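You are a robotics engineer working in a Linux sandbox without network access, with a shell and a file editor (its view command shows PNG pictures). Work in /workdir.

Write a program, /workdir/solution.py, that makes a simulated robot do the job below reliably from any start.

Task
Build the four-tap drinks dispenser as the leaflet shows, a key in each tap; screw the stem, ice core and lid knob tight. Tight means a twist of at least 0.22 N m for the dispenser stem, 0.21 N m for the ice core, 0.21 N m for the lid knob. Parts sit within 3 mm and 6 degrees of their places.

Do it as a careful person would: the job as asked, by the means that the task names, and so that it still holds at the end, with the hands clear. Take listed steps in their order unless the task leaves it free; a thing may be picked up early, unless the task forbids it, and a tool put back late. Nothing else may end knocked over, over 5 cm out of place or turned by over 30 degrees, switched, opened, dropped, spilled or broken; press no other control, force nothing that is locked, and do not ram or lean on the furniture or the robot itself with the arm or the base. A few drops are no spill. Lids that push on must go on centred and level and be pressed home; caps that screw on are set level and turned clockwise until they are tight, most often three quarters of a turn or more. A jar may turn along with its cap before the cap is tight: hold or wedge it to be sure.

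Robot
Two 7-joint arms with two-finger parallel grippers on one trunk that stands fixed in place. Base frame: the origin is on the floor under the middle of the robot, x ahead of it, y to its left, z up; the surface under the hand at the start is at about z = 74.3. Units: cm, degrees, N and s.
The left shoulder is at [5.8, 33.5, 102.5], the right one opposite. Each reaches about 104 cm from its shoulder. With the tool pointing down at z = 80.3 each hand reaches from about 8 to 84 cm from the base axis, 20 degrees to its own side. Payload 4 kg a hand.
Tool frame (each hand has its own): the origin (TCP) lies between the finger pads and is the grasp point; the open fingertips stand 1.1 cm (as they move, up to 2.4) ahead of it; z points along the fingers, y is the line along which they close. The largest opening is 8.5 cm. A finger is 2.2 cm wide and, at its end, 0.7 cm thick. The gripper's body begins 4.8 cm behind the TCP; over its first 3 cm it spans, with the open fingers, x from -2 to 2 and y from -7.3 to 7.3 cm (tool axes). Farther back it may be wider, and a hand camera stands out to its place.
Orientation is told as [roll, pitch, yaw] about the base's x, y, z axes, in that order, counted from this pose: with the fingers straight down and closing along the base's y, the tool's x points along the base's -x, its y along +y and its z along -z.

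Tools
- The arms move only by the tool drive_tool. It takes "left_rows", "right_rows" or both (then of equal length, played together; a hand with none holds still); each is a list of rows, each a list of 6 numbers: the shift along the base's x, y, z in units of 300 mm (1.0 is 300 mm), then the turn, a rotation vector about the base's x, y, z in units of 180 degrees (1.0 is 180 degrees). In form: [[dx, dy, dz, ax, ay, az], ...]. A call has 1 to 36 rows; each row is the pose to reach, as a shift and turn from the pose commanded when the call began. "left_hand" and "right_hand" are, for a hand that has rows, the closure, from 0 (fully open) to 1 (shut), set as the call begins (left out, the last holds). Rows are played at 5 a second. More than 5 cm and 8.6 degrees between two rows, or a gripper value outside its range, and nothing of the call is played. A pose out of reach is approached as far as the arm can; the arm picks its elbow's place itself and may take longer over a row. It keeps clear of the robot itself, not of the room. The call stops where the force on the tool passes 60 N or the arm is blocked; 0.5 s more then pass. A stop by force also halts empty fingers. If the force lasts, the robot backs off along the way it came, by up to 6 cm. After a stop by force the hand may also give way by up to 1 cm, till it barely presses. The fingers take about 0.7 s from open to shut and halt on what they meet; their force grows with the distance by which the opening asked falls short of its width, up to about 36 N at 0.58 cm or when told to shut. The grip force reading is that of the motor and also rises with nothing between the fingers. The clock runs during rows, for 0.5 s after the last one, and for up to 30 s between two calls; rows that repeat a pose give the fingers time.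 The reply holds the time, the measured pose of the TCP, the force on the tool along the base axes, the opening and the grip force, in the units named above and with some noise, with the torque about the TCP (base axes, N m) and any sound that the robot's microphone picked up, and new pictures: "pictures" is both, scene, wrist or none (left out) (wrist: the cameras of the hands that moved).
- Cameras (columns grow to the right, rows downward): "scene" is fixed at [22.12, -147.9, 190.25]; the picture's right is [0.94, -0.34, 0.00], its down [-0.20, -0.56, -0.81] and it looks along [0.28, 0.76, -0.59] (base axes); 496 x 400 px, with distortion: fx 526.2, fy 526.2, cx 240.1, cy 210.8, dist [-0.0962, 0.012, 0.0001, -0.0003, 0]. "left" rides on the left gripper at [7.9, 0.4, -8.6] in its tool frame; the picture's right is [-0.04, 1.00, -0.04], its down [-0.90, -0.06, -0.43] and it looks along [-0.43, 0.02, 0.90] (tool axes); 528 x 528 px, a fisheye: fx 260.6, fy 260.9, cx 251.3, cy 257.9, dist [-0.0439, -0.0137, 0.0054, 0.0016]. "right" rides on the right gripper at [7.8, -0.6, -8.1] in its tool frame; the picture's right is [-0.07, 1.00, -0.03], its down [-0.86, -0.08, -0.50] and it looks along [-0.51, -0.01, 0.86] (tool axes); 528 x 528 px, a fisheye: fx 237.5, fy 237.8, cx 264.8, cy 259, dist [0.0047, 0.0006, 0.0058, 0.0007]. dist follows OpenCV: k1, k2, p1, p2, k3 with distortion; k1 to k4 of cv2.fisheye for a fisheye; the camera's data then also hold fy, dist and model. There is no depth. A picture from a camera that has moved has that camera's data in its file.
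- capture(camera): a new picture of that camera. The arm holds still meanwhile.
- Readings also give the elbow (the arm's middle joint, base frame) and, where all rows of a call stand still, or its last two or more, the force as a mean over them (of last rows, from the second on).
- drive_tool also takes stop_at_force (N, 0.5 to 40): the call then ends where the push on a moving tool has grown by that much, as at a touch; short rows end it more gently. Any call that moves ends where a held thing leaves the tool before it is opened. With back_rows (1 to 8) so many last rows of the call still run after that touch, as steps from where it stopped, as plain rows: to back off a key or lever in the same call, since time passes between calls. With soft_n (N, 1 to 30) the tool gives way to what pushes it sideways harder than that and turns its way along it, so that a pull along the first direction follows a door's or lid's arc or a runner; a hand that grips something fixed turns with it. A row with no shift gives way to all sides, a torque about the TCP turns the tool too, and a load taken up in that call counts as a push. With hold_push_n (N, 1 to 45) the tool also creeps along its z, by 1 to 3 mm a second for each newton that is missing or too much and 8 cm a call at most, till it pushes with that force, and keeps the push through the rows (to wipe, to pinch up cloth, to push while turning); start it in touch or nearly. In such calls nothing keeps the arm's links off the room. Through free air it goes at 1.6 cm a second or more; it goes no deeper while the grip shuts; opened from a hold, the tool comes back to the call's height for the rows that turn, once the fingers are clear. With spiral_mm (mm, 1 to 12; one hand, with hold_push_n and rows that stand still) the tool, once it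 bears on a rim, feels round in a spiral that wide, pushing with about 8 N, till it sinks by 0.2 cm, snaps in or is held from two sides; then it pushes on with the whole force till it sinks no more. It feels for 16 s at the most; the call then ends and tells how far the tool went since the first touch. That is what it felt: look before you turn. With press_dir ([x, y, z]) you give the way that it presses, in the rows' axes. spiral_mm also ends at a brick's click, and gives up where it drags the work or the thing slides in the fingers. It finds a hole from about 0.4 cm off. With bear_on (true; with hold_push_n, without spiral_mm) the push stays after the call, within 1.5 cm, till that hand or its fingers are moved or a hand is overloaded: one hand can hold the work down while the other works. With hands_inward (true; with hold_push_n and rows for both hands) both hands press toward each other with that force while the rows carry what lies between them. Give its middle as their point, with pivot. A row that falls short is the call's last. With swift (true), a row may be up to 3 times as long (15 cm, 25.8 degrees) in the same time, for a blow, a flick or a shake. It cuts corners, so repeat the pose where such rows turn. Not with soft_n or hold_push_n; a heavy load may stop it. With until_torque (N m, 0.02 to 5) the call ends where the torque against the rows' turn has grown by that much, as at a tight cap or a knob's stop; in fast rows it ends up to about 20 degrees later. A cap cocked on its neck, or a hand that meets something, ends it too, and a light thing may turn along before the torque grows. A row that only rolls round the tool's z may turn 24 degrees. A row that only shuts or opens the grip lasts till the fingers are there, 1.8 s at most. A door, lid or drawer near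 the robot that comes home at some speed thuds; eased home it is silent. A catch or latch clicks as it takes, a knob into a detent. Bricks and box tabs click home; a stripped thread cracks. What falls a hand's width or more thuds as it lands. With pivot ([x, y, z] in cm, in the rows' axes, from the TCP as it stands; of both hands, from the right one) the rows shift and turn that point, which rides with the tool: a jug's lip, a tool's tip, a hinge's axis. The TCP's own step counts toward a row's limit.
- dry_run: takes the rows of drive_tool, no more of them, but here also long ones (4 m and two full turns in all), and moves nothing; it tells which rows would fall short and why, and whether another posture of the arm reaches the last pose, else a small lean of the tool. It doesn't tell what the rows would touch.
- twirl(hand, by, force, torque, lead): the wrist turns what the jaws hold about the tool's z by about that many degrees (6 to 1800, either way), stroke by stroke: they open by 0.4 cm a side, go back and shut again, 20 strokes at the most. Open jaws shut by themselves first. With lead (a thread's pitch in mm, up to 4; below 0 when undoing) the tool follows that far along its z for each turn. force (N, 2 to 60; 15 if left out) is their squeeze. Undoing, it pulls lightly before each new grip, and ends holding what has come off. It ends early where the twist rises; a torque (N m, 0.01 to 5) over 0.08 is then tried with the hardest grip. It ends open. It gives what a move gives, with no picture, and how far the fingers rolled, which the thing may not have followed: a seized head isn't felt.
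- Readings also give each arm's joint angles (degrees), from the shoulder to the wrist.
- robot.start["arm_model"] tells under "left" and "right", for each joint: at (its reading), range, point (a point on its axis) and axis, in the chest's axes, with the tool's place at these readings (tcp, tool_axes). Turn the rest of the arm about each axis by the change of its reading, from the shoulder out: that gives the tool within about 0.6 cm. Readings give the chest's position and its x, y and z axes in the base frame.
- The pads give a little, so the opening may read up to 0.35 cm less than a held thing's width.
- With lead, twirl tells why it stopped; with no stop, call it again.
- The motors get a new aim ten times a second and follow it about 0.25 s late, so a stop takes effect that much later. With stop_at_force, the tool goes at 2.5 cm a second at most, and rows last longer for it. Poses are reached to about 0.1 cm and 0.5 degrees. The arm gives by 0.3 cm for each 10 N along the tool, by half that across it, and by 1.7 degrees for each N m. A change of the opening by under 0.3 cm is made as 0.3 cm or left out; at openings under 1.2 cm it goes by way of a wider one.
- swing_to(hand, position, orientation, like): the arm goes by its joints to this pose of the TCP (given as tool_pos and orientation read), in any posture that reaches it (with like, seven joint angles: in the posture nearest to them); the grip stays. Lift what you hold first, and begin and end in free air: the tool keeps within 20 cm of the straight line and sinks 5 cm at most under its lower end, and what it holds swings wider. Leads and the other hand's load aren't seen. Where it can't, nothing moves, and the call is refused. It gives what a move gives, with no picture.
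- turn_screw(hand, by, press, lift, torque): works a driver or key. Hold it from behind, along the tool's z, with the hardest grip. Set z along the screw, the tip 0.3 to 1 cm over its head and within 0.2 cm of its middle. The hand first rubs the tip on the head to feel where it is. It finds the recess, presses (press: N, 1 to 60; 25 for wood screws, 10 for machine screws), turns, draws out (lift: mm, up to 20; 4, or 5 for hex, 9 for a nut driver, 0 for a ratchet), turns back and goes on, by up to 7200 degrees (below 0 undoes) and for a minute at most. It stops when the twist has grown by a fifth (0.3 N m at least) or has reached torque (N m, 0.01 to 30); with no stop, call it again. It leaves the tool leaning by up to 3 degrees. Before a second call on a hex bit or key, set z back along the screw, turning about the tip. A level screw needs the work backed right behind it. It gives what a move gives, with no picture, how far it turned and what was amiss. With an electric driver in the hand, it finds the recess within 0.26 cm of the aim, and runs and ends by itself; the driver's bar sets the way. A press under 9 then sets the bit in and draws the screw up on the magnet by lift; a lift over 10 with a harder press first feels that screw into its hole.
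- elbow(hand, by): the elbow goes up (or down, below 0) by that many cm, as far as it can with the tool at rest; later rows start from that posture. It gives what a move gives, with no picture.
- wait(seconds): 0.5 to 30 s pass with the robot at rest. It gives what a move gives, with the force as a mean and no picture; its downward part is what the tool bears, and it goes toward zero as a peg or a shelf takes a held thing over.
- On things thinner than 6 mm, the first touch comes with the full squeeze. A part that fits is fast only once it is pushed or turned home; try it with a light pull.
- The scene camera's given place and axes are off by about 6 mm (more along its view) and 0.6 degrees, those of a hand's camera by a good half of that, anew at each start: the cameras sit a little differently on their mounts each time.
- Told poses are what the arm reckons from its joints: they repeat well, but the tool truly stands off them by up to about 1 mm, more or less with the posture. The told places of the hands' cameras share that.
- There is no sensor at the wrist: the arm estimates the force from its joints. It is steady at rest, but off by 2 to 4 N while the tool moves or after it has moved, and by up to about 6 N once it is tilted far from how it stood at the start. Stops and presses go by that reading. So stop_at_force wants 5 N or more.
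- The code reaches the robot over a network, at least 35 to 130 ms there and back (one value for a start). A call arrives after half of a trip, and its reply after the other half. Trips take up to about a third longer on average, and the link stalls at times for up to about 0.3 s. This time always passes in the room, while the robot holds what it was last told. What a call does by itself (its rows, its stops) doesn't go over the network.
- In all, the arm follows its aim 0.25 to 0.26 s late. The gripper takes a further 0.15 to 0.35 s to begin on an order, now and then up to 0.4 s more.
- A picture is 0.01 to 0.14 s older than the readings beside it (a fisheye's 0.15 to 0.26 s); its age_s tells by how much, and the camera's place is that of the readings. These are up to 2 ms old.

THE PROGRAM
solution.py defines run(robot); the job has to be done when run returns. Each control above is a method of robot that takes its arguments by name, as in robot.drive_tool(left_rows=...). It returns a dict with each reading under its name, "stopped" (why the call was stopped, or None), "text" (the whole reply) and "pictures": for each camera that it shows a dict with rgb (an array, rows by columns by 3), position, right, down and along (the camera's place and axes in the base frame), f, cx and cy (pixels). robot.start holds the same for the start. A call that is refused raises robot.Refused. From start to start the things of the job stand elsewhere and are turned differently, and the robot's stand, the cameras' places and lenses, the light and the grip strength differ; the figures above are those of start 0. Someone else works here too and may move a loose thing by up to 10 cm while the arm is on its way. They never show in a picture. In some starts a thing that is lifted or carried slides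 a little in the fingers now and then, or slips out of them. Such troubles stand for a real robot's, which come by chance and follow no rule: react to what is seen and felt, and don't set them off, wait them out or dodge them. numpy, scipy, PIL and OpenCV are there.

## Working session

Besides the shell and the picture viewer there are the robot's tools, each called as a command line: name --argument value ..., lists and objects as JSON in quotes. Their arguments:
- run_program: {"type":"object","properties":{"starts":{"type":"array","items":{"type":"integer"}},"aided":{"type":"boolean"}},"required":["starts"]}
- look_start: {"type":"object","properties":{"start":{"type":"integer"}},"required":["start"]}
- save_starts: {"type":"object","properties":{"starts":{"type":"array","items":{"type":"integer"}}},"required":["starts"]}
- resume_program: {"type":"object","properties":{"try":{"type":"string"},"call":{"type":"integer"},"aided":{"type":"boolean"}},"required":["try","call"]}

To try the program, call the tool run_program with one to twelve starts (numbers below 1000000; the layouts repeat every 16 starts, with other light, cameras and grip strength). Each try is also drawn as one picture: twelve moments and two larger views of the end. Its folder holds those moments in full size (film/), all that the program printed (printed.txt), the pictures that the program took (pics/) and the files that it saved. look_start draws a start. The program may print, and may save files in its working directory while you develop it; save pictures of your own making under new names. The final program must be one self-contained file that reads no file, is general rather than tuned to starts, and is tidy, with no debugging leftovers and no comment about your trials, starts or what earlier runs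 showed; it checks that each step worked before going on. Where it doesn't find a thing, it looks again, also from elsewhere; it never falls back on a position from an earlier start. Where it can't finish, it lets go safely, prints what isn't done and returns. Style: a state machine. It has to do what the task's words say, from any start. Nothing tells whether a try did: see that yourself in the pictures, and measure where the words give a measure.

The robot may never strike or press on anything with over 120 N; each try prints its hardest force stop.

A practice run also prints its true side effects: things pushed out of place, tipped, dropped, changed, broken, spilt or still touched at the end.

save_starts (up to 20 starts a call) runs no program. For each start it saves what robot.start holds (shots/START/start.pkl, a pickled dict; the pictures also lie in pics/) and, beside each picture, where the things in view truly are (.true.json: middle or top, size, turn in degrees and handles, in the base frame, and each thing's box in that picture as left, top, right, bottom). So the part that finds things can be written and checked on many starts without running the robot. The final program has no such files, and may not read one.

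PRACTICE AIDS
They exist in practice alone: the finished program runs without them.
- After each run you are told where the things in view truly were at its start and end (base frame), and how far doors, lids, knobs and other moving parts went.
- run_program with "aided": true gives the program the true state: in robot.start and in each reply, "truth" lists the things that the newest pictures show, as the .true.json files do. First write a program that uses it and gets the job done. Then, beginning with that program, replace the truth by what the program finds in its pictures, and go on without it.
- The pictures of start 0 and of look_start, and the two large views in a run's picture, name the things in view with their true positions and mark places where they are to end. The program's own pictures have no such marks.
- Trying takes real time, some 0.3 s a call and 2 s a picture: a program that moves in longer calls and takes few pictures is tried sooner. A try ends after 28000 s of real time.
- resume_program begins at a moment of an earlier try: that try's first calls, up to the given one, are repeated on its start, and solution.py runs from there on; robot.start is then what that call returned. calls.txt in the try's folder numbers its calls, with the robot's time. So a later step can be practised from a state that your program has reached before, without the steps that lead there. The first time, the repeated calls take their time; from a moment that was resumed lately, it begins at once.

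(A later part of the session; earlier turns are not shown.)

```bash
cd /workdir/dev; cat src/40_fit.py src/45_calibrate.py src/50_find.py
```

```text
# ---------------------------------------------------------------- fitting shapes to pictures

@dataclass(eq=False)
class Thing:
    """A part at its true size, where it is believed to be."""
    kind: str
    pose: np.ndarray
    size: float
    match: float = 0.0

    @property
    def shape(self):
        return SHAPES[self.kind]

    @property
    def at(self):
        return self.pose[:3, 3]

    @property
    def middle(self):
        return self.point(UP * self.shape.height / 2)

    @property
    def top(self):
        return self.point(UP * self.shape.height)

    def point(self, local):
        return place(self.pose, np.asarray(local) * self.size)

    def local(self, points):
        return (points - self.at) @ self.pose[:3, :3] / self.size

    def moved(self, pose):
        return Thing(self.kind, pose, self.size)

    def pillars(self):
        """Upright pillars (x, y, radius, top) that together enclose the thing."""
        discs = self.shape.discs
        middles, radii = self.point(discs[:, :3]), discs[:, 6] * self.size
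        rise = np.linalg.norm(discs[:, 3:6] @ self.pose[:2, :3].T, axis=1)
        pillars = np.unique(np.c_[middles[:, :2], radii, middles[:, 2] + radii * rise].round(2), axis=0)
        step = pillars[:, None] - pillars
        encloses = (np.linalg.norm(step[..., :2], axis=-1) <= step[..., 2]) & (step[..., 3] >= 0)
        return pillars[encloses.sum(0) == 1]

    def edges(self, view, others=()):
        """The edge points that the view shows, and the picture's direction across each."""
        points, tangents = self.shape.edges(self.local(view.eye))
        points, tangents = self.point(points), tangents @ self.pose[:3, :3].T
        shown = view.sees(points)
        for other in others:
            shown &= ~other.shape.hides(other.local(points), other.local(view.eye))
        points = points[shown]
        along = unit(view.project(points + 0.01 * tangents[shown]) - view.project(points))
        return points, along[:, ::-1] * [1, -1]


def edge_support(view, points, across):
    """For each edge point, from -1 to 1: has the picture an edge of that direction there?"""
    doubled = np.stack([across[:, 0] ** 2 - across[:, 1] ** 2, 2 * across[:, 0] * across[:, 1]], -1)
    return (sample(view.directions, view.project(points)) * doubled).sum(-1)


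def match(thing, views, others=()):
    support = np.concatenate([edge_support(view, *thing.edges(view, others)) for view in views])
    return float(support.sum() / (len(support) + 10))


def shifts_within(reach, step, axes=np.eye(3)[:2]):
    steps = np.arange(-round(reach / step), round(reach / step) + 1) * step
    shifts = np.array(list(product(steps, repeat=len(axes)))) @ axes
    return shifts[np.linalg.norm(shifts, axis=1) <= reach + 1e-6]


def search(guesses, views, shifts, others=(), keep=1):
    """The guesses that match best, each moved by its best shift."""
    found = []
    for guess in guesses:
        total, count = np.zeros(len(shifts)), 10
        for view in views:
            points, across = guess.edges(view, others)
            thin = slice(None, None, len(points) // 150 + 1)
            total += edge_support(view, points[thin] + shifts[:, None], across[thin]).sum(1)
            count += len(points[thin])
        found.append(guess.moved(shifted(guess.pose, shifts[total.argmax()])))
        found[-1].match = total.max() / count
    return sorted(found, key=lambda thing: -thing.match)[:keep]


def pixel_slopes(view, points):
    """How each point's pixel moves with its place: an array of 2 x 3 matrices."""
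    return np.stack([view.project(points + 0.01 * e) - view.project(points) for e in np.eye(3)], -1) / 0.01


def motions(points, pivot, axes=np.eye(3)):
    """How points move per cm along, and per degree about, three axes: 3 x 6 matrices."""
    slides = np.broadcast_to(axes.T, (len(points), 3, 3))
    turns = np.stack([np.cross(axis, points - pivot) for axis in axes], -1)
    return np.concatenate([slides, np.radians(turns)], -1)


def edge_offsets(view, points, across, reach):
    """How many pixels off the nearest clear edge lies from each point, and how clear it is."""
    steps = np.arange(-2 * reach - 1, 2 * reach + 1.1, 0.5)
    line = view.project(points)[:, None] + steps[:, None] * across[:, None]
    along = (across[:, ::-1] * [1, -1])[:, None]
    profile = sum(sample(view.smooth, line + k * along) for k in (-1.2, 0, 1.2)) / 3
    slope = np.linalg.norm(profile[:, 2:] - profile[:, :-2], axis=-1)
    before, here, after = slope[:, :-2], slope[:, 1:-1], slope[:, 2:]
    clear = here ** 2 / (here ** 2 + (view.grain + 1.5) ** 2)
    appeal = clear * here ** 0.4 * np.exp(-0.5 * (steps[2:-2] / reach) ** 2) * ((here >= before) & (here > after))
    best = np.arange(len(points)), appeal.argmax(1)
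    fine = 0.25 * (before - after)[best] / np.minimum((before + after - 2 * here)[best], -1e-6)
    return steps[2:-2][best[1]] + np.clip(fine, -0.25, 0.25), clear[best] * (appeal[best] > 0)


def refine(thing, views, spread, others=(), axes=np.eye(3), pivot=None):
    """Move a thing onto the pictures' edges; spread tells how freely it may shift and turn."""
    pivot = thing.middle if pivot is None else pivot
    stiffness, moved = 1 / np.maximum(spread, 1e-4) ** 2, np.zeros(6)
    for reach in (2.0, 1.5, 1.0, 1.0):
        normal, pull = np.diag(stiffness), -stiffness * moved
        for view in views:
            points, across = thing.edges(view, others)
            if len(points):
                offset, clear = edge_offsets(view, points, across, reach)
                rows = np.einsum("ni,nij,njk->nk", across, pixel_slopes(view, points), motions(points, pivot, axes))
                weight = clear / (1 + (offset / (0.6 * reach)) ** 2) ** 2
                normal, pull = normal + (rows.T * weight) @ rows, pull + (rows.T * weight) @ offset
        step = np.linalg.solve(normal, pull)
        moved += step
        thing = thing.moved(shifted(turned(thing.pose, step[3:] @ axes, pivot), step[:3] @ axes))
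        pivot = pivot + step[:3] @ axes
    thing.match = match(thing, views, others)
    return thing


def settle(thing, views, reach, others=(), rise=0.0):
    """The best fit of a standing thing within a level distance of where it is believed to be."""
    step = 1.3 * min(np.linalg.norm(view.eye - thing.middle) / view.focal[0] for view in views)
    turns = thing.shape.turns * np.array([0, -0.5, 0.5]) if thing.shape.folds else [0]
    guesses = [thing.moved(turned(thing.pose, UP * angle)) for angle in turns]
    found = search(guesses, views, shifts_within(reach, step), others)[0]
    return refine(found, views, np.array([0.3, 0.3, rise, 0, 0, 3 if thing.shape.folds else 0]), others)


def refit_held(thing, view, pivot, play):
    """A held thing as it was, unless the view shows that it has slid or swung about the pivot.

    The play tells how far it can do so, along and about: the pads, the closing line, the vertical.
    """
    closing, play = view.tool[:3, 1], np.array(play, float)
    axes = np.array([unit(np.cross(closing, UP)), closing, UP])
    shares = np.array(list(product(*[np.linspace(-1, 1, 25) if free else [0] for free in play])))
    slides, swings = (shares * play)[:, :3] @ axes, (shares * play)[:, 3:] @ axes
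    points, across = thing.edges(view)
    tried = pivot + slides[:, None] + (points - pivot) @ turn(-swings)
    best = np.argmax(edge_support(view, tried, across).mean(1) - 0.06 * np.linalg.norm(shares, axis=1))
    found = thing.moved(shifted(turned(thing.pose, swings[best], pivot), slides[best]))
    found = refine(found, [view], play / 10, (), axes, pivot + slides[best])
    return found if found.match > match(thing, [view]) + 0.07 else thing


def best_views(thing, views, count):
    """The nearest views that show nearly all of a thing."""
    skin = thing.point(thing.shape.skin[::3])
    showing = [view for view in views if view.sees(skin).mean() > 0.85]
    return sorted(showing, key=lambda view: np.linalg.norm(view.eye - thing.middle))[:count]


# ---------------------------------------------------------------- calibrating the cameras

DOT_RINGS = ((12, 2.866), (18, 4.102), (24, 5.338), (30, 6.574))
DOT_HEIGHT = 1.15
DOTS = np.array([r * heading(360 * k / n) + DOT_HEIGHT * UP for n, r in DOT_RINGS for k in range(n)])


def bright_dots(view, middle, reach):
    """Light dots on a dark ground, on the level plane through the middle."""
    step = 0.07
    ground = level_grid(middle - reach, middle + reach, step, middle[2])
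    grey = sample(view.rgb, view.project(ground)).mean(2)
    blob = cv2.GaussianBlur(grey, (0, 0), 0.16 / step) - cv2.GaussianBlur(grey, (0, 0), 0.26 / step)
    i, j = np.nonzero(((blob == ndimage.maximum_filter(blob, 11)) & (blob > 4))[9:-9, 9:-9])
    i, j = i + 9, j + 9
    ring = np.array([heading(a)[:2] for a in range(0, 360, 30)]) * 0.6 / step
    around = sample(grey, np.c_[j, i][:, None] + ring)
    rise = grey[i, j] - around.mean(1)
    good = (rise > 0.3 * grey[i, j]) & (np.ptp(around, axis=1) < 0.45 * rise)
    i, j = i[good], j[good]
    dots = ground[i, j]
    for axis, (di, dj) in enumerate(((1, 0), (0, 1))):
        before, after = blob[i - di, j - dj], blob[i + di, j + dj]
        dots[:, axis] += step * 0.5 * (before - after) / (before + after - 2 * blob[i, j] - 1e-6)
    return dots[view.sees(dots, margin=0.3)]


def read_dots(view, grid, reach=1.5):
    """The grid as this view alone places it, and the (dot numbers, pixels) that it shows."""
    middle = grid.point(DOT_HEIGHT * UP)
    dots = bright_dots(view, middle, 7.8 + reach)
    if len(dots) < 16:
        return None
    centres = middle + shifts_within(reach, 0.12)
    radii = np.linalg.norm(dots - centres[:, None], axis=-1)
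    sizes = grid.size * np.linspace(0.94, 1.06, 7)
    rings = (radii / sizes[:, None, None] - DOT_RINGS[0][1]) / (DOT_RINGS[1][1] - DOT_RINGS[0][1])
    fit = (np.cos(2 * np.pi * rings) * (np.abs(rings - 1.5) < 1.9)).sum(-1)
    s, c = np.unravel_index(fit.argmax(), fit.shape)
    counts = np.array([n for n, _ in DOT_RINGS])[np.clip(np.round(rings[s, c]), 0, 3).astype(int)]
    angles = np.arctan2(dots[:, 1] - centres[c, 1], dots[:, 0] - centres[c, 0])
    yaws = bearing(grid.pose[:3, 0]) + np.arange(-30, 30, 0.5)
    yaw = yaws[np.cos(counts * (angles - np.radians(yaws)[:, None])).sum(1).argmax()]
    seen = Thing(grid.kind, frame(centres[c] - DOT_HEIGHT * sizes[s] * UP, turn(UP * yaw)), sizes[s])
    off, number = cKDTree(seen.point(DOTS)).query(dots)
    good = off < 0.3
    if good.sum() < max(16, 0.7 * (radii[c] < 7).sum()):
        return None
    seen.pose = shifted(seen.pose, (dots[good] - seen.point(DOTS[number[good]])).mean(0))
    return seen, number[good], view.project(dots[good])


def read_marks(view, thing):
    """Points of a thing, in its own frame, and the pixels at which the view shows them."""
    if thing.kind == "drip grid":
        reading = read_dots(view, thing)
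        if reading:
            thing.pose = frame(thing.at, reading[0].pose[:3, :3])
            return DOTS[reading[1]], reading[2]
    elif best_views(thing, [view], 1) and unit(view.eye - thing.middle)[2] > 0.7:
        seen = settle(thing, [view], 1.0)
        if seen.match > 0.35:
            mark = seen.edges(view)[0].mean(0, keepdims=True)
            return seen.local(mark), view.project(mark)
    return None


def calibrate(sightings, mounts, size):
    """Solve for the cameras' mounts, the places of the things sighted, and their size, which it returns.

    A sighting is (thing, view, points, pixels). Each view may be a little off by
    the arm's own error. Things and mounts are updated in place.
    """
    sides, things = list(mounts), list(dict.fromkeys(sighting[0] for sighting in sightings))
    spread = np.r_[[0.35] * 12, 0.03, [0.05] * 6, [5.0] * 4 * len(things)]
    offsets = np.zeros((2, 3))
    for leeway in (30, 10, 4, 2, 2):
        state = np.r_[mounts[sides[0]], mounts[sides[1]], size - 1, offsets.ravel(), np.zeros(4 * len(things))]
        normal, pull = np.diag(1 / spread ** 2), -state / spread ** 2
        for thing, view, marks, pixels in sightings:
            n, k = things.index(thing), sides.index(view.side)
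            points = thing.point(marks) + offsets[k]
            moves = np.zeros((len(points), 3, len(spread) + 6))
            moves[..., 6 * k:6 * k + 6] = motions(points, view.eye, view.axes) * [-1, -1, -1, 1, 1, 1]
            moves[..., 12] = (points - thing.at) / size * (len(points) > 1)
            moves[..., 13 + 3 * k:16 + 3 * k] = np.eye(3)
            moves[..., 19 + 4 * n:23 + 4 * n] = motions(points, thing.at)[..., [0, 1, 2, 5]] * [1, 1, 1, len(points) > 1]
            moves[..., -6:] = motions(points, view.tool[:3, 3]) * [0.03, 0.03, 0.03, 0.07, 0.07, 0.07]
            miss = pixels - view.project(points)
            usual = np.median(miss, axis=0)
            trust = 3 / (1 + ((miss - usual) ** 2).sum(1))
            rows = (pixel_slopes(view, points) @ moves * trust[:, None, None]).reshape(2 * len(points), -1)
            rows, own = rows[:, :-6], rows[:, -6:]
            rest = rows - own @ np.linalg.solve(own.T @ own + np.eye(6), own.T @ rows)
            rest /= 1 + usual @ usual / leeway ** 2
            normal, pull = normal + rest.T @ rows, pull + rest.T @ (miss * trust[:, None]).ravel()
        step = np.linalg.solve(normal, pull)
        for k, side in enumerate(sides):
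            mounts[side] += step[6 * k:6 * k + 6]
        size += step[12]
        offsets += step[13:19].reshape(2, 3)
        for thing, move in zip(things, step[19:].reshape(-1, 4)):
            thing.pose, thing.size = shifted(turned(thing.pose, UP * move[3]), move[:3]), size
    return size


# ---------------------------------------------------------------- finding things

MAP_LOW, MAP_HIGH, MAP_STEP = np.array([30.0, -96.0]), np.array([118.0, 80.0]), 0.16
ROUGH_TABLE_HEIGHT = 74.3
LEAST_MATCH = 0.22
ROAMING = 10.0


def find_grid(views, z):
    """The drip grid, known by its crowd of dots."""
    dots = np.vstack([bright_dots(view, np.r_[view.eye[:2], z + DOT_HEIGHT], 22) for view in views])
    if len(dots) < 30:
        return None
    middle = dots[cKDTree(dots).query_ball_point(dots, 7.5, return_length=True).argmax()]
    crowd = dots[np.linalg.norm(dots - middle, axis=1) < 11]
    middle = np.percentile(crowd, (4, 96), axis=0).mean(0)
    grid = Thing("drip grid", frame(middle - DOT_HEIGHT * UP), 1.0)
    readings = [reading for view in best_views(grid, views, 4) if (reading := read_dots(view, grid, 2.5))]
    return max(readings, key=lambda reading: len(reading[1]))[0] if readings else None


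def outline_spectra(guess, cells):
    """The Fourier transforms of a thing's level edges as seen from above, by their height."""
    points, tangents = guess.shape.edges(guess.local(guess.middle + [0.1, 0.1, 200]))
    points, tangents = guess.point(points), tangents @ guess.pose[:3, :3].T
    across = (tangents[:, 0] - 1j * tangents[:, 1]) ** 2 / len(points)
    index = np.round((points - guess.middle)[:, :2] / MAP_STEP).astype(int)
    levels, spectra = np.round(points[:, 2] / 0.6).astype(int), {}
    for level in np.unique(levels):
        outline = np.zeros((cells, cells), np.complex64)
        np.add.at(outline, tuple(index[levels == level].T), across[levels == level])
        spectra[0.6 * level] = fft.fft2(outline).conj()
    return spectra


def candidates(guesses, views, allowed, count):
    """For each kind among the guesses, the places where its outline shows best in the views."""
    cells, coarse = 320, 2 * MAP_STEP
    shape = np.ceil((MAP_HIGH - MAP_LOW) / coarse).astype(int)
    scores, weights = np.zeros((len(guesses), *shape), np.float32), np.full(shape, 0.15, np.float32)
    outlines = [outline_spectra(guess, cells) for guess in guesses]
    for view in views:
        corner = np.clip(np.round((view.eye[:2] - MAP_LOW) / coarse).astype(int) - cells // 4, 0, shape - cells // 2)
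        low, window = MAP_LOW + corner * coarse, tuple(slice(c, c + cells // 2) for c in corner)
        plane, spectra = level_grid(low, low + (cells - 0.5) * MAP_STEP, MAP_STEP, 0), {}
        for z in set().union(*outlines):
            pixels = view.project(plane + z * UP)
            directions = edge_directions(sample(view.smooth, pixels), view.grain)[1]
            spectra[z] = fft.fft2((directions[..., 0] + 1j * directions[..., 1]) * sample(view.clear_mask, pixels))
        ground = plane[::2, ::2] + guesses[0].at[2] * UP
        clear = ndimage.uniform_filter(sample(view.clear_mask, view.project(ground)), 25)
        weight = clear ** 4 * np.exp(-((ground - view.eye)[..., :2] ** 2).sum(-1) / 17 ** 2)
        weights[window] += weight
        for score, outline in zip(scores, outlines):
            response = fft.ifft2(sum(spectra[z] * outline[z] for z in outline)).real
            score[window] += weight * cv2.dilate(response, np.ones((5, 5)))[::2, ::2]
    places = MAP_LOW + np.moveaxis(np.indices(shape), 0, -1) * coarse
    scores = ndimage.uniform_filter(scores / weights, (1, 3, 3)) * allowed(places)
    found = []
    for kind in dict.fromkeys(guess.kind for guess in guesses):
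        numbers = [n for n, guess in enumerate(guesses) if guess.kind == kind]
        best = scores[numbers].max(0)
        for _ in range(count):
            i, j = np.unravel_index(best.argmax(), best.shape)
            guess = guesses[numbers[scores[numbers, i, j].argmax()]]
            found.append(guess.moved(shifted(guess.pose, np.r_[places[i, j] - guess.middle[:2], 0])))
            best[np.linalg.norm(places - places[i, j], axis=-1) < 2.0] = -1
    return found


def off_colour(thing, view):
    """From 0 to 2: how unlike the thing's colour the picture is where the thing should be."""
    inner = thing.middle + 0.7 * (thing.point(thing.shape.skin) - thing.middle)
    tint = np.median(tints(sample(view.smooth, view.project(inner))), axis=0)
    return min(2.0, float((((tint - thing.shape.tint) / [0.25, 0.35, 0.6]) ** 2).sum()))


def confirm(thing, views, others=()):
    """The thing where its nearest views place it, each on its own, rated by edges and colour."""
    views = best_views(thing, views, 4)
    if not views:
        return thing.moved(thing.pose)
    fits = [settle(thing, [view], 1.0, others) for view in views]
    best = max(fits, key=lambda fit: fit.match)
    found = thing.moved(frame(np.median([fit.at for fit in fits], axis=0), best.pose[:3, :3]))
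    found.match = (sum(fit.match for fit in fits) / (len(fits) + 0.2)
                   - 0.1 * np.median([off_colour(fit, view) for fit, view in zip(fits, views)]))
    return found


def standing(kind, z, size):
    """A kind of thing standing on a level, turned in every way that makes a difference."""
    shape = SHAPES[kind]
    yaws = np.arange(0, 360 / shape.folds, shape.turns) if shape.folds else [0]
    return [Thing(kind, frame(z * UP, turn(UP * yaw)), size) for yaw in yaws]


class Table:
    """The table's top, known by its colour, and the leaflet that stands on it."""
    STEP, LEAFLET_AREA, LEAFLET_HEIGHT = 0.5, 100.0, 28.0

    def __init__(self, views, grid):
        self.z = grid.at[2]
        self.ground = level_grid(MAP_LOW, MAP_HIGH, self.STEP, self.z)
        middle = (np.abs(self.ground[..., 0] - grid.at[0]) < 12) & (np.abs(self.ground[..., 1]) < 35)
        votes, total = 0, 0.004
        for side in {view.side for view in views}:
            seen = [self._seen_in(view) for view in views if view.side == side]
            usual = np.median(np.vstack([tint[middle & (weight > 0.1)] for tint, weight in seen]), axis=0)
            for tint, weight in seen:
                votes += weight * (np.linalg.norm((tint - usual) * [1, 1, 0.15], axis=-1) < 0.11)
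                total += weight
        self.bare = (votes / total).astype(np.float32)
        labels, _ = ndimage.label(ndimage.binary_opening(self.bare > 0.5, iterations=3))
        top = (labels == np.bincount(labels[middle & (labels > 0)]).argmax()).astype(np.uint8)
        cv2.fillConvexPoly(top, cv2.convexHull(cv2.findNonZero(top)), 1)
        self.margins = ndimage.distance_transform_edt(np.pad(top, 1))[1:-1, 1:-1].astype(np.float32) * self.STEP

    def _seen_in(self, view):
        pixels = view.project(self.ground)
        return (tints(sample(cv2.blur(view.rgb, (3, 3)), pixels)),
                (sample(view.clear_mask, pixels) > 0.99) * unit(view.eye - self.ground)[..., 2] ** 6)

    def margin(self, points):
        """How far inside the table's edge the points lie."""
        return sample(self.margins, ((points[..., :2] - MAP_LOW) / self.STEP)[..., ::-1])

    def leaflet(self, things):
        """Pillars around whatever covers much of the table and is none of the things."""
        known = np.vstack([thing.pillars() for thing in things])
        covered = (self.bare < 0.3) & (self.margins > 0) & (room_at(self.ground, known) > 1.5)
        labels, _ = ndimage.label(ndimage.binary_opening(covered, iterations=4))
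        large = (labels > 0) & (np.bincount(labels.ravel())[labels] * self.STEP ** 2 > self.LEAFLET_AREA)
        points = self.ground[::6, ::6][ndimage.binary_erosion(large, iterations=3)[::6, ::6]]
        return points[:, [0, 1, 2, 2]] * [1, 1, 0, 1] + [0, 0, 2.5, self.LEAFLET_HEIGHT]


class Scene:
    """What stands where: loose parts, the parts built so far, and the things to leave alone."""
    LARGE = ("foot", "drip pan", "tap ring", "globe", "strainer", "lid", "key block")
    SMALL = ("stem", "ice core", "knob", "seal")

    def __init__(self, views, mounts):
        grid = find_grid(views, ROUGH_TABLE_HEIGHT)
        if grid is None:
            raise Setback("the drip grid was not found")
        grid = Thing(grid.kind, shifted(grid.pose, (ROUGH_TABLE_HEIGHT - grid.at[2]) * UP), 1.0)
        self.size, self.loose, self.built, self.fixtures, self.lost = 1.0, [grid], [], [], []
        self._calibrate(views, mounts)
        self.table, self.leaflet = Table(views, grid), np.zeros((0, 4))
        self.discover([guess for kind in self.LARGE for guess in self.upright(kind)], views, 3)
        self.leaflet = self.table.leaflet(self.things)
        for _ in range(2):
            self._calibrate(views, mounts)
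        self.table.z = grid.at[2]
        self.discover([guess for kind in self.SMALL for guess in self.upright(kind)], views, 8)
        self.find_keys(views)

    def _calibrate(self, views, mounts):
        sightings = [(thing, view, *marks) for thing in self.loose for view in views
                     if thing.shape.tint != GLASS and (marks := read_marks(view, thing))]
        self.size = calibrate(sightings, mounts, self.size)
        for thing in self.things:
            thing.size = self.size
            thing.pose = shifted(thing.pose, (self.loose[0].at[2] - thing.at[2]) * UP)

    @property
    def things(self):
        return self.built + self.loose + self.fixtures

    def named(self, kind):
        return next((thing for thing in self.things if thing.kind == kind), None)

    def pillars(self, without=(), roaming=0.0):
        """Pillars around everything; those of loose parts wider by as much as someone may have moved them."""
        return np.vstack([self.leaflet] + [thing.pillars() + [0, 0, roaming * (thing in self.loose), 0]
                                           for thing in self.things if thing not in without]
                         + [thing.pillars() + [0, 0, ROAMING, 0] for thing in self.lost if roaming])

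    def near(self, thing, without=()):
        """The things that may hide some of a thing."""
        return [other for other in self.things
                if other is not thing and other not in without and other.top[2] > thing.at[2] + 0.2
                and apart(thing.pose, other.pose) < thing.shape.radius + other.shape.radius + other.top[2] - thing.at[2]]

    def upright(self, kind):
        """The ways in which a kind of part may stand by itself."""
        levels = [0, SHAPES["seal rest"].height] if kind == "seal" else [0]
        return [guess for z in levels for guess in standing(kind, self.table.z + z * self.size, self.size)]

    def build(self, thing):
        self.loose.remove(thing)
        self.built.append(thing)

    def lose(self, thing):
        """Note that a thing is no longer where it was."""
        for things in (self.loose, self.built):
            if thing in things:
                things.remove(thing)
                self.lost.append(thing)

    def review(self, views, without=()):
        """Lose the loose parts that these views should show well, and do not."""
        for thing in [thing for thing in self.loose if thing.kind != "key" and thing not in without]:
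            good = [view for view in best_views(thing, views, 3) if unit(view.eye - thing.middle)[2] > 0.6
                    and len(thing.edges(view, self.near(thing))[0]) > 0.7 * len(thing.edges(view)[0])]
            if good and max(settle(thing, [view], 0.6, self.near(thing)).match for view in good) < LEAST_MATCH:
                self.lose(thing)

    def discover(self, guesses, views, tries):
        """Add the best find of each kind among the guesses, where nothing else stands."""
        known, found = self.pillars(), []
        places = candidates(guesses, views, lambda p: (self.table.margin(p) > 1) & (room_at(p, known) > 0.8), tries)
        for thing in sorted((confirm(guess, views) for guess in places),
                            key=lambda thing: -thing.match - 0.02 * thing.shape.radius):
            if thing.match > LEAST_MATCH and all(other.kind != thing.kind and room_at(thing.middle, other.pillars()) > 1
                                                 for other in found):
                found.append(thing)
                (self.fixtures if thing.shape.tint == WOOD else self.loose).append(thing)
                if thing.kind == "seal" and thing.at[2] > self.table.z + 0.5:
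                    self.fixtures.append(Thing("seal rest", frame([*thing.at[:2], self.table.z]), self.size))

    def find_keys(self, views):
        """Add the keys that stand in the key block."""
        block = self.named("key block")
        if block is None or not best_views(block, views, 1):
            return
        block.pose = settle(block, best_views(block, views, 4), 0.8).pose
        for slot in KEY_SLOTS:
            guesses = [key.moved(shifted(key.pose, block.point(slot))) for key in standing("key", 0, self.size)]
            showing = best_views(guesses[0], views, 4)
            key = settle(search(guesses, showing, shifts_within(0.3, 0.1), [block])[0], showing, 0.1, [block])
            if key.match > LEAST_MATCH:
                self.loose.append(key)
```

```bash
cd /workdir/dev; cat src/60_arms.py src/70_plan.py
```

```text
# ---------------------------------------------------------------- the arms

UPPER_ARM, FOREARM = 42.1, 31.4
EASY_REACH, FULL_REACH = 69.0, 72.0
EASY_BURDEN, FULL_BURDEN = 33.0, 36.2
ROLL_LIMIT = 150.0
ROW_SHIFT, ROW_TURN, ROW_ROLL, ROWS_A_CALL = 4.4, 7.8, 22.0, 36


def yaw_and_tilt(pose):
    """A tool pose's yaw, and the level rotation vector by which it is tilted before that."""
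    rotation = pose[:3, :3] @ FINGERS_DOWN
    yaw = math.degrees(math.atan2(rotation[1, 0] - rotation[0, 1], rotation[0, 0] + rotation[1, 1]))
    return yaw, turn_vector(turn(-UP * yaw) @ rotation)


def wrist_of(poses):
    return poses[..., :3, 3] - WRIST_BACK * poses[..., :3, 2]


def between(start, goal, shares, spin=None):
    """Poses on the way from start to goal: the wrist goes straight and a held part stays upright."""
    (yaw, tilt), (end_yaw, end_tilt) = yaw_and_tilt(start), yaw_and_tilt(goal)
    spin = wrap(end_yaw - yaw) if spin is None else spin
    shares = np.asarray(shares, float)[:, None]
    poses = np.tile(np.eye(4), (len(shares), 1, 1))
    poses[:, :3, :3] = turn(UP * (yaw + spin * shares)) @ turn(tilt + (end_tilt - tilt) * shares) @ FINGERS_DOWN
    poses[:, :3, 3] = wrist_of(start) + (wrist_of(goal) - wrist_of(start)) * shares + WRIST_BACK * poses[:, :3, 2]
    poses[:, 2, 3] = start[2, 3] + (goal[2, 3] - start[2, 3]) * shares[:, 0]
    return poses


def eased(way):
    """Rows' poses that gather speed and lose it again along a way, a function from shares to poses."""
    shares = np.linspace(0, 1, 61)
    probe = way(shares)
    shift = np.linalg.norm(np.diff(probe[:, :3, 3], axis=0), axis=1)
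    angle = np.linalg.norm(turn_vector(probe[1:, :3, :3] @ probe[:-1, :3, :3].transpose(0, 2, 1)), axis=1)
    lengths, speeds = np.r_[0, np.cumsum(np.maximum(shift / ROW_SHIFT, angle / ROW_TURN))], []
    while sum(speeds) < lengths[-1] - 0.004:
        count = len(speeds) + 1
        speeds = [min(1.0, 0.22 + 0.39 * min(k, count - 1 - k)) for k in range(count)]
    return list(way(np.interp(np.cumsum(speeds) * lengths[-1] / sum(speeds), lengths, shares))) if speeds else []


def straight(*poses):
    """Rows' poses from the first of the poses through all the others."""
    return [row for start, goal in zip(poses, poses[1:]) for row in eased(partial(between, start, goal))]


def rolled(pose, angle):
    """Rows' poses that roll the tool round its z."""
    return [turned(pose, a * pose[:3, 2]) for a in np.linspace(0, angle, int(abs(angle) / ROW_ROLL) + 2)[1:]]


def arch(heights):
    """The lowest curve without a dip that lies over all the heights."""
    curve = np.array(heights)
    for i, j in combinations(range(len(heights)), 2):
        curve[i:j + 1] = np.maximum(curve[i:j + 1], np.linspace(heights[i], heights[j], j - i + 1))
    return curve


class Body:
    """The robot, with its latest readings."""

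    def __init__(self, robot):
        self.robot, self.reply = robot, robot.start
        self.arms = [Arm(self, "left"), Arm(self, "right")]

    def call(self, control, **arguments):
        try:
            self.reply = getattr(self.robot, control)(**arguments)
        except self.robot.Refused as refusal:
            raise Setback(f"{control} was refused: {refusal}") from refusal
        return self.reply["stopped"]

    def play(self, paths, pictures="none", **options):
        """Take arms through lists of poses, together. Returns why they stopped early, if they did."""
        count = max(len(path) for path in paths.values())
        paths = {arm: path + [path[-1]] * (count - len(path)) for arm, path in paths.items()}
        for first in range(0, count, ROWS_A_CALL):
            last = min(first + ROWS_A_CALL, count)
            for arm, path in paths.items():
                options[f"{arm.side}_hand"] = arm.closure
                options[f"{arm.side}_rows"] = [arm.row(pose) for pose in path[first:last]]
            stopped = self.call("drive_tool", pictures=pictures if last == count else "none", **options)
            for arm, path in paths.items():
                arm.track(arm.pose if stopped else path[last - 1])
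            if stopped and "left the tool" in stopped:
                raise Slipped("it slipped out of the fingers")
            if stopped:
                return stopped
        return None


class Arm:
    """One arm with its gripper and camera."""

    def __init__(self, body, side):
        self.body, self.side = body, side
        self.outward = 1 if side == "left" else -1
        self.shoulder = np.add(body.reply["chest position"], body.reply["arm_model"][side]["point"][1])
        self.mount = np.zeros(6)
        self.closure = 0.0
        self.aim = self.pose
        self.last_view = None

    def read(self, name):
        return np.array(self.body.reply[f"{self.side}_{name}"], float)

    @property
    def pose(self):
        rotation = Rotation.from_euler("xyz", self.read("orientation"), degrees=True).as_matrix()
        return frame(self.read("tool_pos"), rotation @ FINGERS_DOWN)

    @property
    def gap(self):
        return round(float(np.clip(self.read("finger_gap"), 0, FULL_GAP)), 2)

    @property
    def roll(self):
        """How far the last joint stands from its middle, anticlockwise as seen from above."""
        return -self.outward * self.read("joint angles")[6]

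    def row(self, pose):
        """A pose as a shift and a turn from the one that the arm was last told."""
        return np.r_[(pose - self.aim)[:3, 3] / 30, turn_vector(pose[:3, :3] @ self.aim[:3, :3].T) / 180].tolist()

    def track(self, told):
        """Keep the aim between the pose told and the one measured, which friction puts a little off."""
        strayed = np.linalg.norm((self.pose - told)[:3, 3]) > 0.15
        self.aim = between(told, self.pose, [1.0 if strayed else 0.5])[0]

    def ask_gap(self, gap):
        self.closure = float(np.clip(1 - gap / FULL_GAP, 0, 1))

    def posture(self, poses):
        """With the elbow up: the wrist's distance, the forearm's direction, and the wrist's bend and roll."""
        span = wrist_of(poses) - self.shoulder
        reach = np.linalg.norm(span, axis=-1)
        cosine = (FOREARM ** 2 + reach ** 2 - UPPER_ARM ** 2) / (2 * FOREARM * reach)
        slope = np.arcsin(span[..., 2] / reach) - np.arccos(np.clip(cosine, -1, 1))
        forearm = unit(span * [1, 1, 0]) * np.cos(slope)[..., None] + UP * np.sin(slope)[..., None]
        bend = np.degrees(np.arccos(np.clip((forearm * poses[..., :3, 2]).sum(-1), -1, 1)))
        roll = np.degrees(np.arctan2(poses[..., 1, 0], poses[..., 0, 0]) - np.arctan2(span[..., 1], span[..., 0]))
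        return reach, forearm, bend, wrap(roll + 12 * self.outward)

    def burden(self, poses, weight):
        """The torque in N m that the shoulder bears with a weight in the hand."""
        wrist = wrist_of(poses)
        joints = (wrist - FOREARM * self.posture(poses)[1], wrist, poses[..., :3, 3])
        levers = [np.linalg.norm((joint - self.shoulder)[..., :2], axis=-1) / 100 for joint in joints]
        return 19.4 * levers[0] + 19.5 * levers[1] + (10.8 + weight) * levers[2]

    def spin_to(self, goal):
        """The change of yaw to the goal that stays within the wrist's range."""
        joints = self.read("joint angles")
        roll = self.roll - self.outward * joints[4] * math.cos(math.radians(joints[5]))
        rough = self.posture(goal)[3] - roll
        return rough + wrap(yaw_and_tilt(goal)[0] - yaw_and_tilt(self.pose)[0] - rough)

    def within_reach(self, poses, reach):
        """The poses, drawn level toward the shoulder where the wrist would be farther off than this."""
        span, poses = wrist_of(poses) - self.shoulder, poses.copy()
        beyond = np.hypot(span[..., :1], span[..., 1:2]) - np.sqrt(reach ** 2 - span[..., 2:] ** 2)
        poses[..., :2, 3] -= unit(span[..., :2]) * np.maximum(beyond, 0)
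        return poses

    def route(self, goal, balls, pillars, margin=2.0):
        """Rows' poses that rise, cross over everything on the way and come straight down on the goal."""
        start, shares = self.aim, np.linspace(0, 1, 41)
        level = partial(between, start, goal, spin=self.spin_to(goal))
        heights = level(shares)[:, 2, 3]

        def across(at):
            poses = level(at)
            poses[:, 2, 3] = np.interp(at, shares, heights)
            return self.within_reach(poses, FULL_REACH + 0.5)

        for _ in range(2):
            heights = arch(heights + np.maximum(lift_needed(across(shares), balls, pillars, margin), 0))
        first, last = across([0, 1])
        return straight(start, first) + eased(across) + straight(last, goal) + [goal]

    def swing(self, pose, joints):
        """Go to a pose by the joints, in the posture nearest to the given one."""
        orientation = Rotation.from_matrix(pose[:3, :3] @ FINGERS_DOWN).as_euler("xyz", degrees=True)
        self.body.call("swing_to", hand=self.side, position=pose[:3, 3].tolist(), orientation=orientation.tolist(),
                       like=joints)
        self.aim = self.pose

    def follow(self, path, **options):
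        return self.body.play({self: path}, **options)

    def stay(self, rows, **options):
        return self.follow([self.aim] * rows, **options)

    def view(self):
        """The picture that came with the latest call."""
        self.last_view = View(self.body.reply["pictures"][self.side], self.side, self.pose, self.gap, self.mount)
        return self.last_view

    def go(self, path, **options):
        """Follow a path through free air."""
        if stopped := self.follow(path, **options):
            raise Setback(f"the {self.side} arm was stopped: {stopped}")

    def look(self, path):
        """Follow a path through free air and take a picture at its end."""
        self.go(path + path[-1:], pictures="wrist")
        return self.view()


# ---------------------------------------------------------------- the leaflet

@dataclass(frozen=True)
class Part:
    """How a kind of part is held and where it goes, at the nominal size."""
    kind: str
    seat: float          # its bottom over the table once it is in place
    entry: float         # its bottom over the table where it can first catch on the way down
    support: str         # the part whose stud, boss or socket takes it
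    width: float         # what the fingers close on
    tips: float          # how far over its bottom the fingertips stay
    tilt: float = 45.0   # how far the hand may be tilted as it sets the part in
    rim: float = 0.0     # the radius at which it is pinched by its wall
    twist: float = 0.0   # N m to which it is screwed
    weight: float = 3.0  # N
    runs: float = 0.0    # how far it runs down by itself, where the hand cannot follow
    soft: bool = False   # it is held lightly
    feel: bool = False   # if it catches, it may be rubbed round till it sinks
    play: tuple = (0, 0, 0.9, 0, 15, 0)


LEAFLET = [
    Part("foot", 0.0, 1.0, "", 2.26, 1.75, weight=14.8),
    Part("drip pan", 1.55, 5.4, "foot", 0.45, 0.38, tilt=38, rim=8.15, play=(0, 0, 0, 8, 8, 8)),
    Part("drip grid", 1.85, 5.4, "foot", 3.6, 1.3, feel=True),
    Part("stem", 4.07, 5.4, "foot", 3.39, 5.7, tilt=0, twist=0.22, feel=True),
    Part("tap ring", 9.6, 13.85, "stem", 4.82, 1.8, feel=True),
    *[Part("key", 11.5, 13.2, "tap ring", 0.75, 2.15, tilt=30)] * 4,
    Part("seal", 13.2, 15.65, "stem", 4.52, 0.03, tilt=20, soft=True),
    Part("globe", 13.7, 15.65, "stem", 0.69, 5.6, tilt=50, rim=4.6, play=(0, 0, 0.9, 0, 8, 8)),
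    Part("ice core", 14.2, 15.65, "stem", 3.03, 6.2, tilt=0, twist=0.21, feel=True),
    Part("strainer", 14.2, 23.45, "ice core", 4.11, 0.45, tilt=0, runs=5.3),
    Part("lid", 21.2, 26.1, "ice core", 2.64, 2.55, feel=True),
    Part("knob", 24.9, 26.1, "ice core", 3.0, 1.0, tilt=0, twist=0.21, feel=True),
]
PARTS = {part.kind: part for part in LEAFLET}


# ---------------------------------------------------------------- planning

TILTS = (0, 10, 20, 30, 38, 45, 50)
OPENING = 1.8
UNWORKABLE = 1000.0


@dataclass
class Transfer:
    """One arm's carrying of one part, to its seat or to a spot on the table."""
    arm: Arm
    thing: Thing
    grip: np.ndarray     # the tool's pose in the part's frame
    goal: np.ndarray     # the part's pose when it is set down
    to_seat: bool
    cost: float
    drawn: bool = False  # it is slid along the table


def grips(part, size, most_tilt):
    """The tool's poses on an upright part, in its frame, leaving out turns about its axis."""
    for tilt, side in product(TILTS, (1, -1) if part.rim else (0,)):
        if tilt <= most_tilt:
            across = 0 if part.rim else 0.55 * min(tilt / 25, 1)
            touch = [0, side * part.rim * size, part.tips * size + (1.1 - across) * math.sin(math.radians(tilt))]
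            grip = frame(touch, tool_axes(0, tilt)) @ frame([across, 0, -fingertip(part.width * size)])
            yield turned(grip, UP * 45, np.zeros(3)) if part.kind == "tap ring" else grip


def twists(kind, free=False):
    """The turns about a part's axis that leave it as it was; with free, any turn."""
    folds = SHAPES[kind].folds
    return np.array([frame(rotation=turn(UP * yaw)) for yaw in np.arange(0, 360, 360 / folds if folds and not free else 15)])


def excess(value, start, scale):
    """A cost that is 0 up to start, and 1 at a distance of scale beyond it."""
    return np.maximum((value - start) / scale, 0) ** 2


def strain(arm, poses, lift, weight, balls, pillars):
    """What it costs the arm to stand at each of the poses and to rise from there."""
    burden = arm.burden(poses, weight)
    cost = excess(burden, EASY_BURDEN, 1.5) + UNWORKABLE * (burden > FULL_BURDEN)
    for rise in (lift, 0):
        reach, forearm, bend, roll = arm.posture(frame(rise * UP) @ poses)
        cost += excess(reach, 66, 4) + excess(reach, 42, -6) + excess(bend, 35, -15) + excess(bend, 95, 12)
        cost += 0.3 * (roll / 100) ** 2 + excess(np.abs(roll), 115, 20)
        cost += UNWORKABLE * ((reach > FULL_REACH) | (bend < 12) | (bend > 110) | (np.abs(roll) > 150))
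    for n in np.nonzero(cost < UNWORKABLE)[0]:
        limb = [np.r_[-WRIST_BACK * UP - k * forearm[n] @ poses[n, :3, :3], 5.0] for k in (7, 14, 21)]
        room = clearance(poses[n:n + 1], np.vstack([balls, limb]), pillars)[0]
        cost[n] += excess(room, 1.6, -0.7) + UNWORKABLE * (room < 0.2)
    return cost


class Planner:
    """Chooses the building site, and for each part an arm, a grip and, if need be, a stop on the way."""

    def __init__(self, scene, arms):
        self.scene, self.arms, self.site = scene, arms, None

    def seat(self, kind):
        """Where the next part of this kind belongs."""
        scene = self.scene
        if kind == "key":
            ring = scene.named("tap ring")
            taps = [frame(ring.point(tap[:3, 3]), ring.pose[:3, :3] @ tap[:3, :3] @ turn(UP * 90)) for tap in TAPS]
            base = next(tap for tap in taps if all(apart(tap, thing.pose) > 2 for thing in scene.built))
        else:
            base = frame(scene.named(PARTS[kind].support).at if scene.built else self.site)
        return shifted(base, (scene.table.z + PARTS[kind].seat * scene.size - base[2, 3]) * UP)

    def transfer(self, thing, goal, to_seat, without=()):
        """The cheapest way to carry a thing to a goal in one go. Without a goal, only to take hold of it."""
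        scene, part = self.scene, PARTS[thing.kind]
        balls = hand_balls(round(part.width * scene.size + OPENING, 1))
        beside = scene.pillars([thing, *without, *scene.built * to_seat])
        around = beside if to_seat and apart(thing.pose, goal) < 1 else scene.pillars([thing, *without])
        lift = max([5.0] + [other.top[2] + 1 - goal[2, 3] for other in scene.built * to_seat])
        weight = 0 if goal is None else part.weight * scene.size ** 3
        picks, drops, options = twists(thing.kind), twists(thing.kind, free=thing.kind != "key"), []
        for arm, grip in product(self.arms, grips(part, scene.size, part.tilt if to_seat else TILTS[-1])):
            start = thing.pose @ picks @ grip
            cost = strain(arm, start, 5.0, weight, balls, around)[:, None] + (1 + grip[2, 2]) * 3
            if goal is not None and cost.min() < UNWORKABLE:
                end = goal @ drops @ grip
                cost = cost + strain(arm, end, lift, weight, balls, beside)
                cost += np.abs(arm.posture(start)[3][:, None] - arm.posture(end)[3]) / 150
            i, j = np.unravel_index(cost.argmin(), cost.shape)
            options.append(Transfer(arm, thing, picks[i] @ grip, None if goal is None else goal @ drops[j] @ picks[i].T,
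                                    to_seat, cost[i, j]))
        return min(options, key=lambda option: option.cost)

    def overreach(self, arm, kind, points, height, tilt):
        """Roughly, the wrist's distance beyond easy reach with a part's bottom at a height over the points."""
        part = PARTS[kind]
        sine, cosine = math.sin(math.radians(tilt)), math.cos(math.radians(tilt))
        length = WRIST_BACK + fingertip(part.width)
        level = np.linalg.norm(points[..., :2] - arm.shoulder[:2], axis=-1) - length * sine * (0.7 if SHAPES[kind].folds else 1)
        rise = self.scene.table.z + (height + part.tips) * self.scene.size + length * cosine - arm.shoulder[2]
        return np.hypot(level, rise) - EASY_REACH

    def best_site(self):
        """The spot to build on: within reach for every step, and with few parts to clear out of the way."""
        scene, foot = self.scene, self.scene.named("foot")
        spots = np.vstack([foot.at, level_grid((42, -62), (76, 62), 1.0, scene.table.z).reshape(-1, 3)])
        cost = 0.01 * np.linalg.norm(spots - foot.at, axis=1) + 0.5 * (np.arange(len(spots)) > 0)
        cost += excess(scene.table.margin(spots), 9.5, -2) ** 2 + excess(room_at(spots, scene.leaflet), 16, -2)
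        for thing in scene.fixtures + [thing for thing in scene.loose if thing is not foot]:
            room = room_at(spots, thing.pillars()) / scene.size
            if thing.kind in ("key block", "seal rest", "key"):
                cost += excess(room, {"key block": 10.2, "seal rest": 8.8, "key": 13.5}[thing.kind], -1.3) ** 2
            else:
                cost += np.minimum(excess(room, self.room_needed(thing) + 2, -2), 1.2)
        top = 0
        for part in dict.fromkeys(LEAFLET):
            thing, ways = scene.named(part.kind), []
            for arm in self.arms:
                relay = thing is not None and self.overreach(arm, part.kind, thing.at, 5, part.tilt) > 1.5
                ways.append(excess(self.overreach(arm, part.kind, spots, top + 1, part.tilt), -1, 3) ** 2
                            + relay * (UNWORKABLE if part.kind == "key" else 1.2))
            cost += np.min(ways, axis=0)
            top = max(top, part.seat + SHAPES[part.kind].height)
        return spots[cost.argmin()]

    @staticmethod
    def room_needed(thing):
        """How far from the dispenser's axis a waiting part has to keep."""
        return {"drip pan": 7.7, "drip grid": 9.4, "stem": 9.6, "seal": 9.6}.get(thing.kind, 10.4)

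    def set_aside(self, thing, onward=None):
        """Carry a thing to a free spot; with onward, to one from which it can then be taken to that seat."""
        scene, site, part = self.scene, self.site, PARTS[thing.kind]
        spots = level_grid((42, -70), (86, 70), 1.5, scene.table.z).reshape(-1, 3)
        radius, distance = thing.shape.radius * scene.size, np.linalg.norm(spots - thing.at, axis=1)
        arm = min(self.arms, key=lambda arm: np.linalg.norm(site - arm.shoulder))
        cost = 0.03 * distance + excess(distance, 6, -2) + excess(scene.table.margin(spots), radius + 5, -2)
        cost += excess(room_at(spots, scene.pillars([thing])), max(radius + 3, 8), -2.5) ** 2
        cost += excess(np.linalg.norm(spots - site, axis=1), 15 + radius, -2)
        cost += excess(self.overreach(arm, part.kind, spots, 5, part.tilt / 2), -3, 3)
        cost += UNWORKABLE * ((room_at(spots, scene.pillars([thing])) < radius + 1) | (scene.table.margin(spots) < radius + 1))
        options = []
        while cost.min() < UNWORKABLE and len(options) < 25 and not any(total < 5 + len(options) for total, _ in options):
            spot = spots[cost.argmin()]
            move = self.transfer(thing, frame(spot), False)
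            total = move.cost + cost.min()
            if onward is not None and total < UNWORKABLE:
                total += self.transfer(thing.moved(move.goal), onward, True, [thing]).cost
            options.append((total, move))
            cost[np.linalg.norm(spots - spot, axis=1) < 6] = UNWORKABLE
        total, move = min(options, key=lambda option: option[0], default=(UNWORKABLE, None))
        return move if total < UNWORKABLE else None

    def unblock(self, thing):
        """Carry off the neighbour that keeps the hand from a thing."""
        neighbours = [other for other in self.scene.loose
                      if other is not thing and other.kind != "key" and apart(other.pose, thing.pose) < 20]
        for other in sorted(neighbours, key=lambda other: apart(other.pose, thing.pose)):
            if self.transfer(thing, None, False, [other]).cost < UNWORKABLE and (move := self.set_aside(other)):
                return move
        return None

    def draw_nearer(self, thing):
        """Slide a thing toward the shoulder that cannot lift it from so far, or first clear its way."""
        move, radius = self.transfer(thing, None, False), thing.shape.radius * thing.size + 0.8
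        if move.cost >= UNWORKABLE:
            return None
        inward, pillars = bearing(move.arm.shoulder - thing.at), self.scene.pillars([thing])
        way = max((thing.at + np.outer([2, 4, 6], heading(inward + angle)) for angle in (0, -25, 25, -50, 50)),
                  key=lambda points: min(room_at(points, pillars).min(), radius))
        if room_at(way, pillars).min() >= radius:
            return replace(move, goal=frame(way[-1], thing.pose[:3, :3]), drawn=True)
        others = [other for other in self.scene.loose if other is not thing and other.kind != "key"]
        return self.set_aside(min(others, key=lambda other: room_at(way, other.pillars()).min()))

    def advance(self, things):
        """The next move that brings one of some like things nearer to its seat."""
        scene, kind = self.scene, things[0].kind
        if scene.built or self.site is None:
            self.site = scene.built[0].at if scene.built else self.best_site()
        for thing in sorted(scene.loose, key=lambda thing: -thing.top[2]):
            in_the_way = room_at(self.site, thing.pillars()) < self.room_needed(thing) * thing.size
            if in_the_way and thing.kind not in (kind, "key") and (move := self.set_aside(thing) or self.unblock(thing)):
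                return move
        seat = self.seat(kind)
        move = min((self.transfer(thing, seat, True) for thing in things), key=lambda move: move.cost)
        if move.cost < UNWORKABLE:
            return move
        if kind == "key":
            return self.unblock(move.thing)
        detour = self.draw_nearer(move.thing) if kind == "foot" else self.set_aside(move.thing, seat)
        return detour or self.unblock(move.thing)
```

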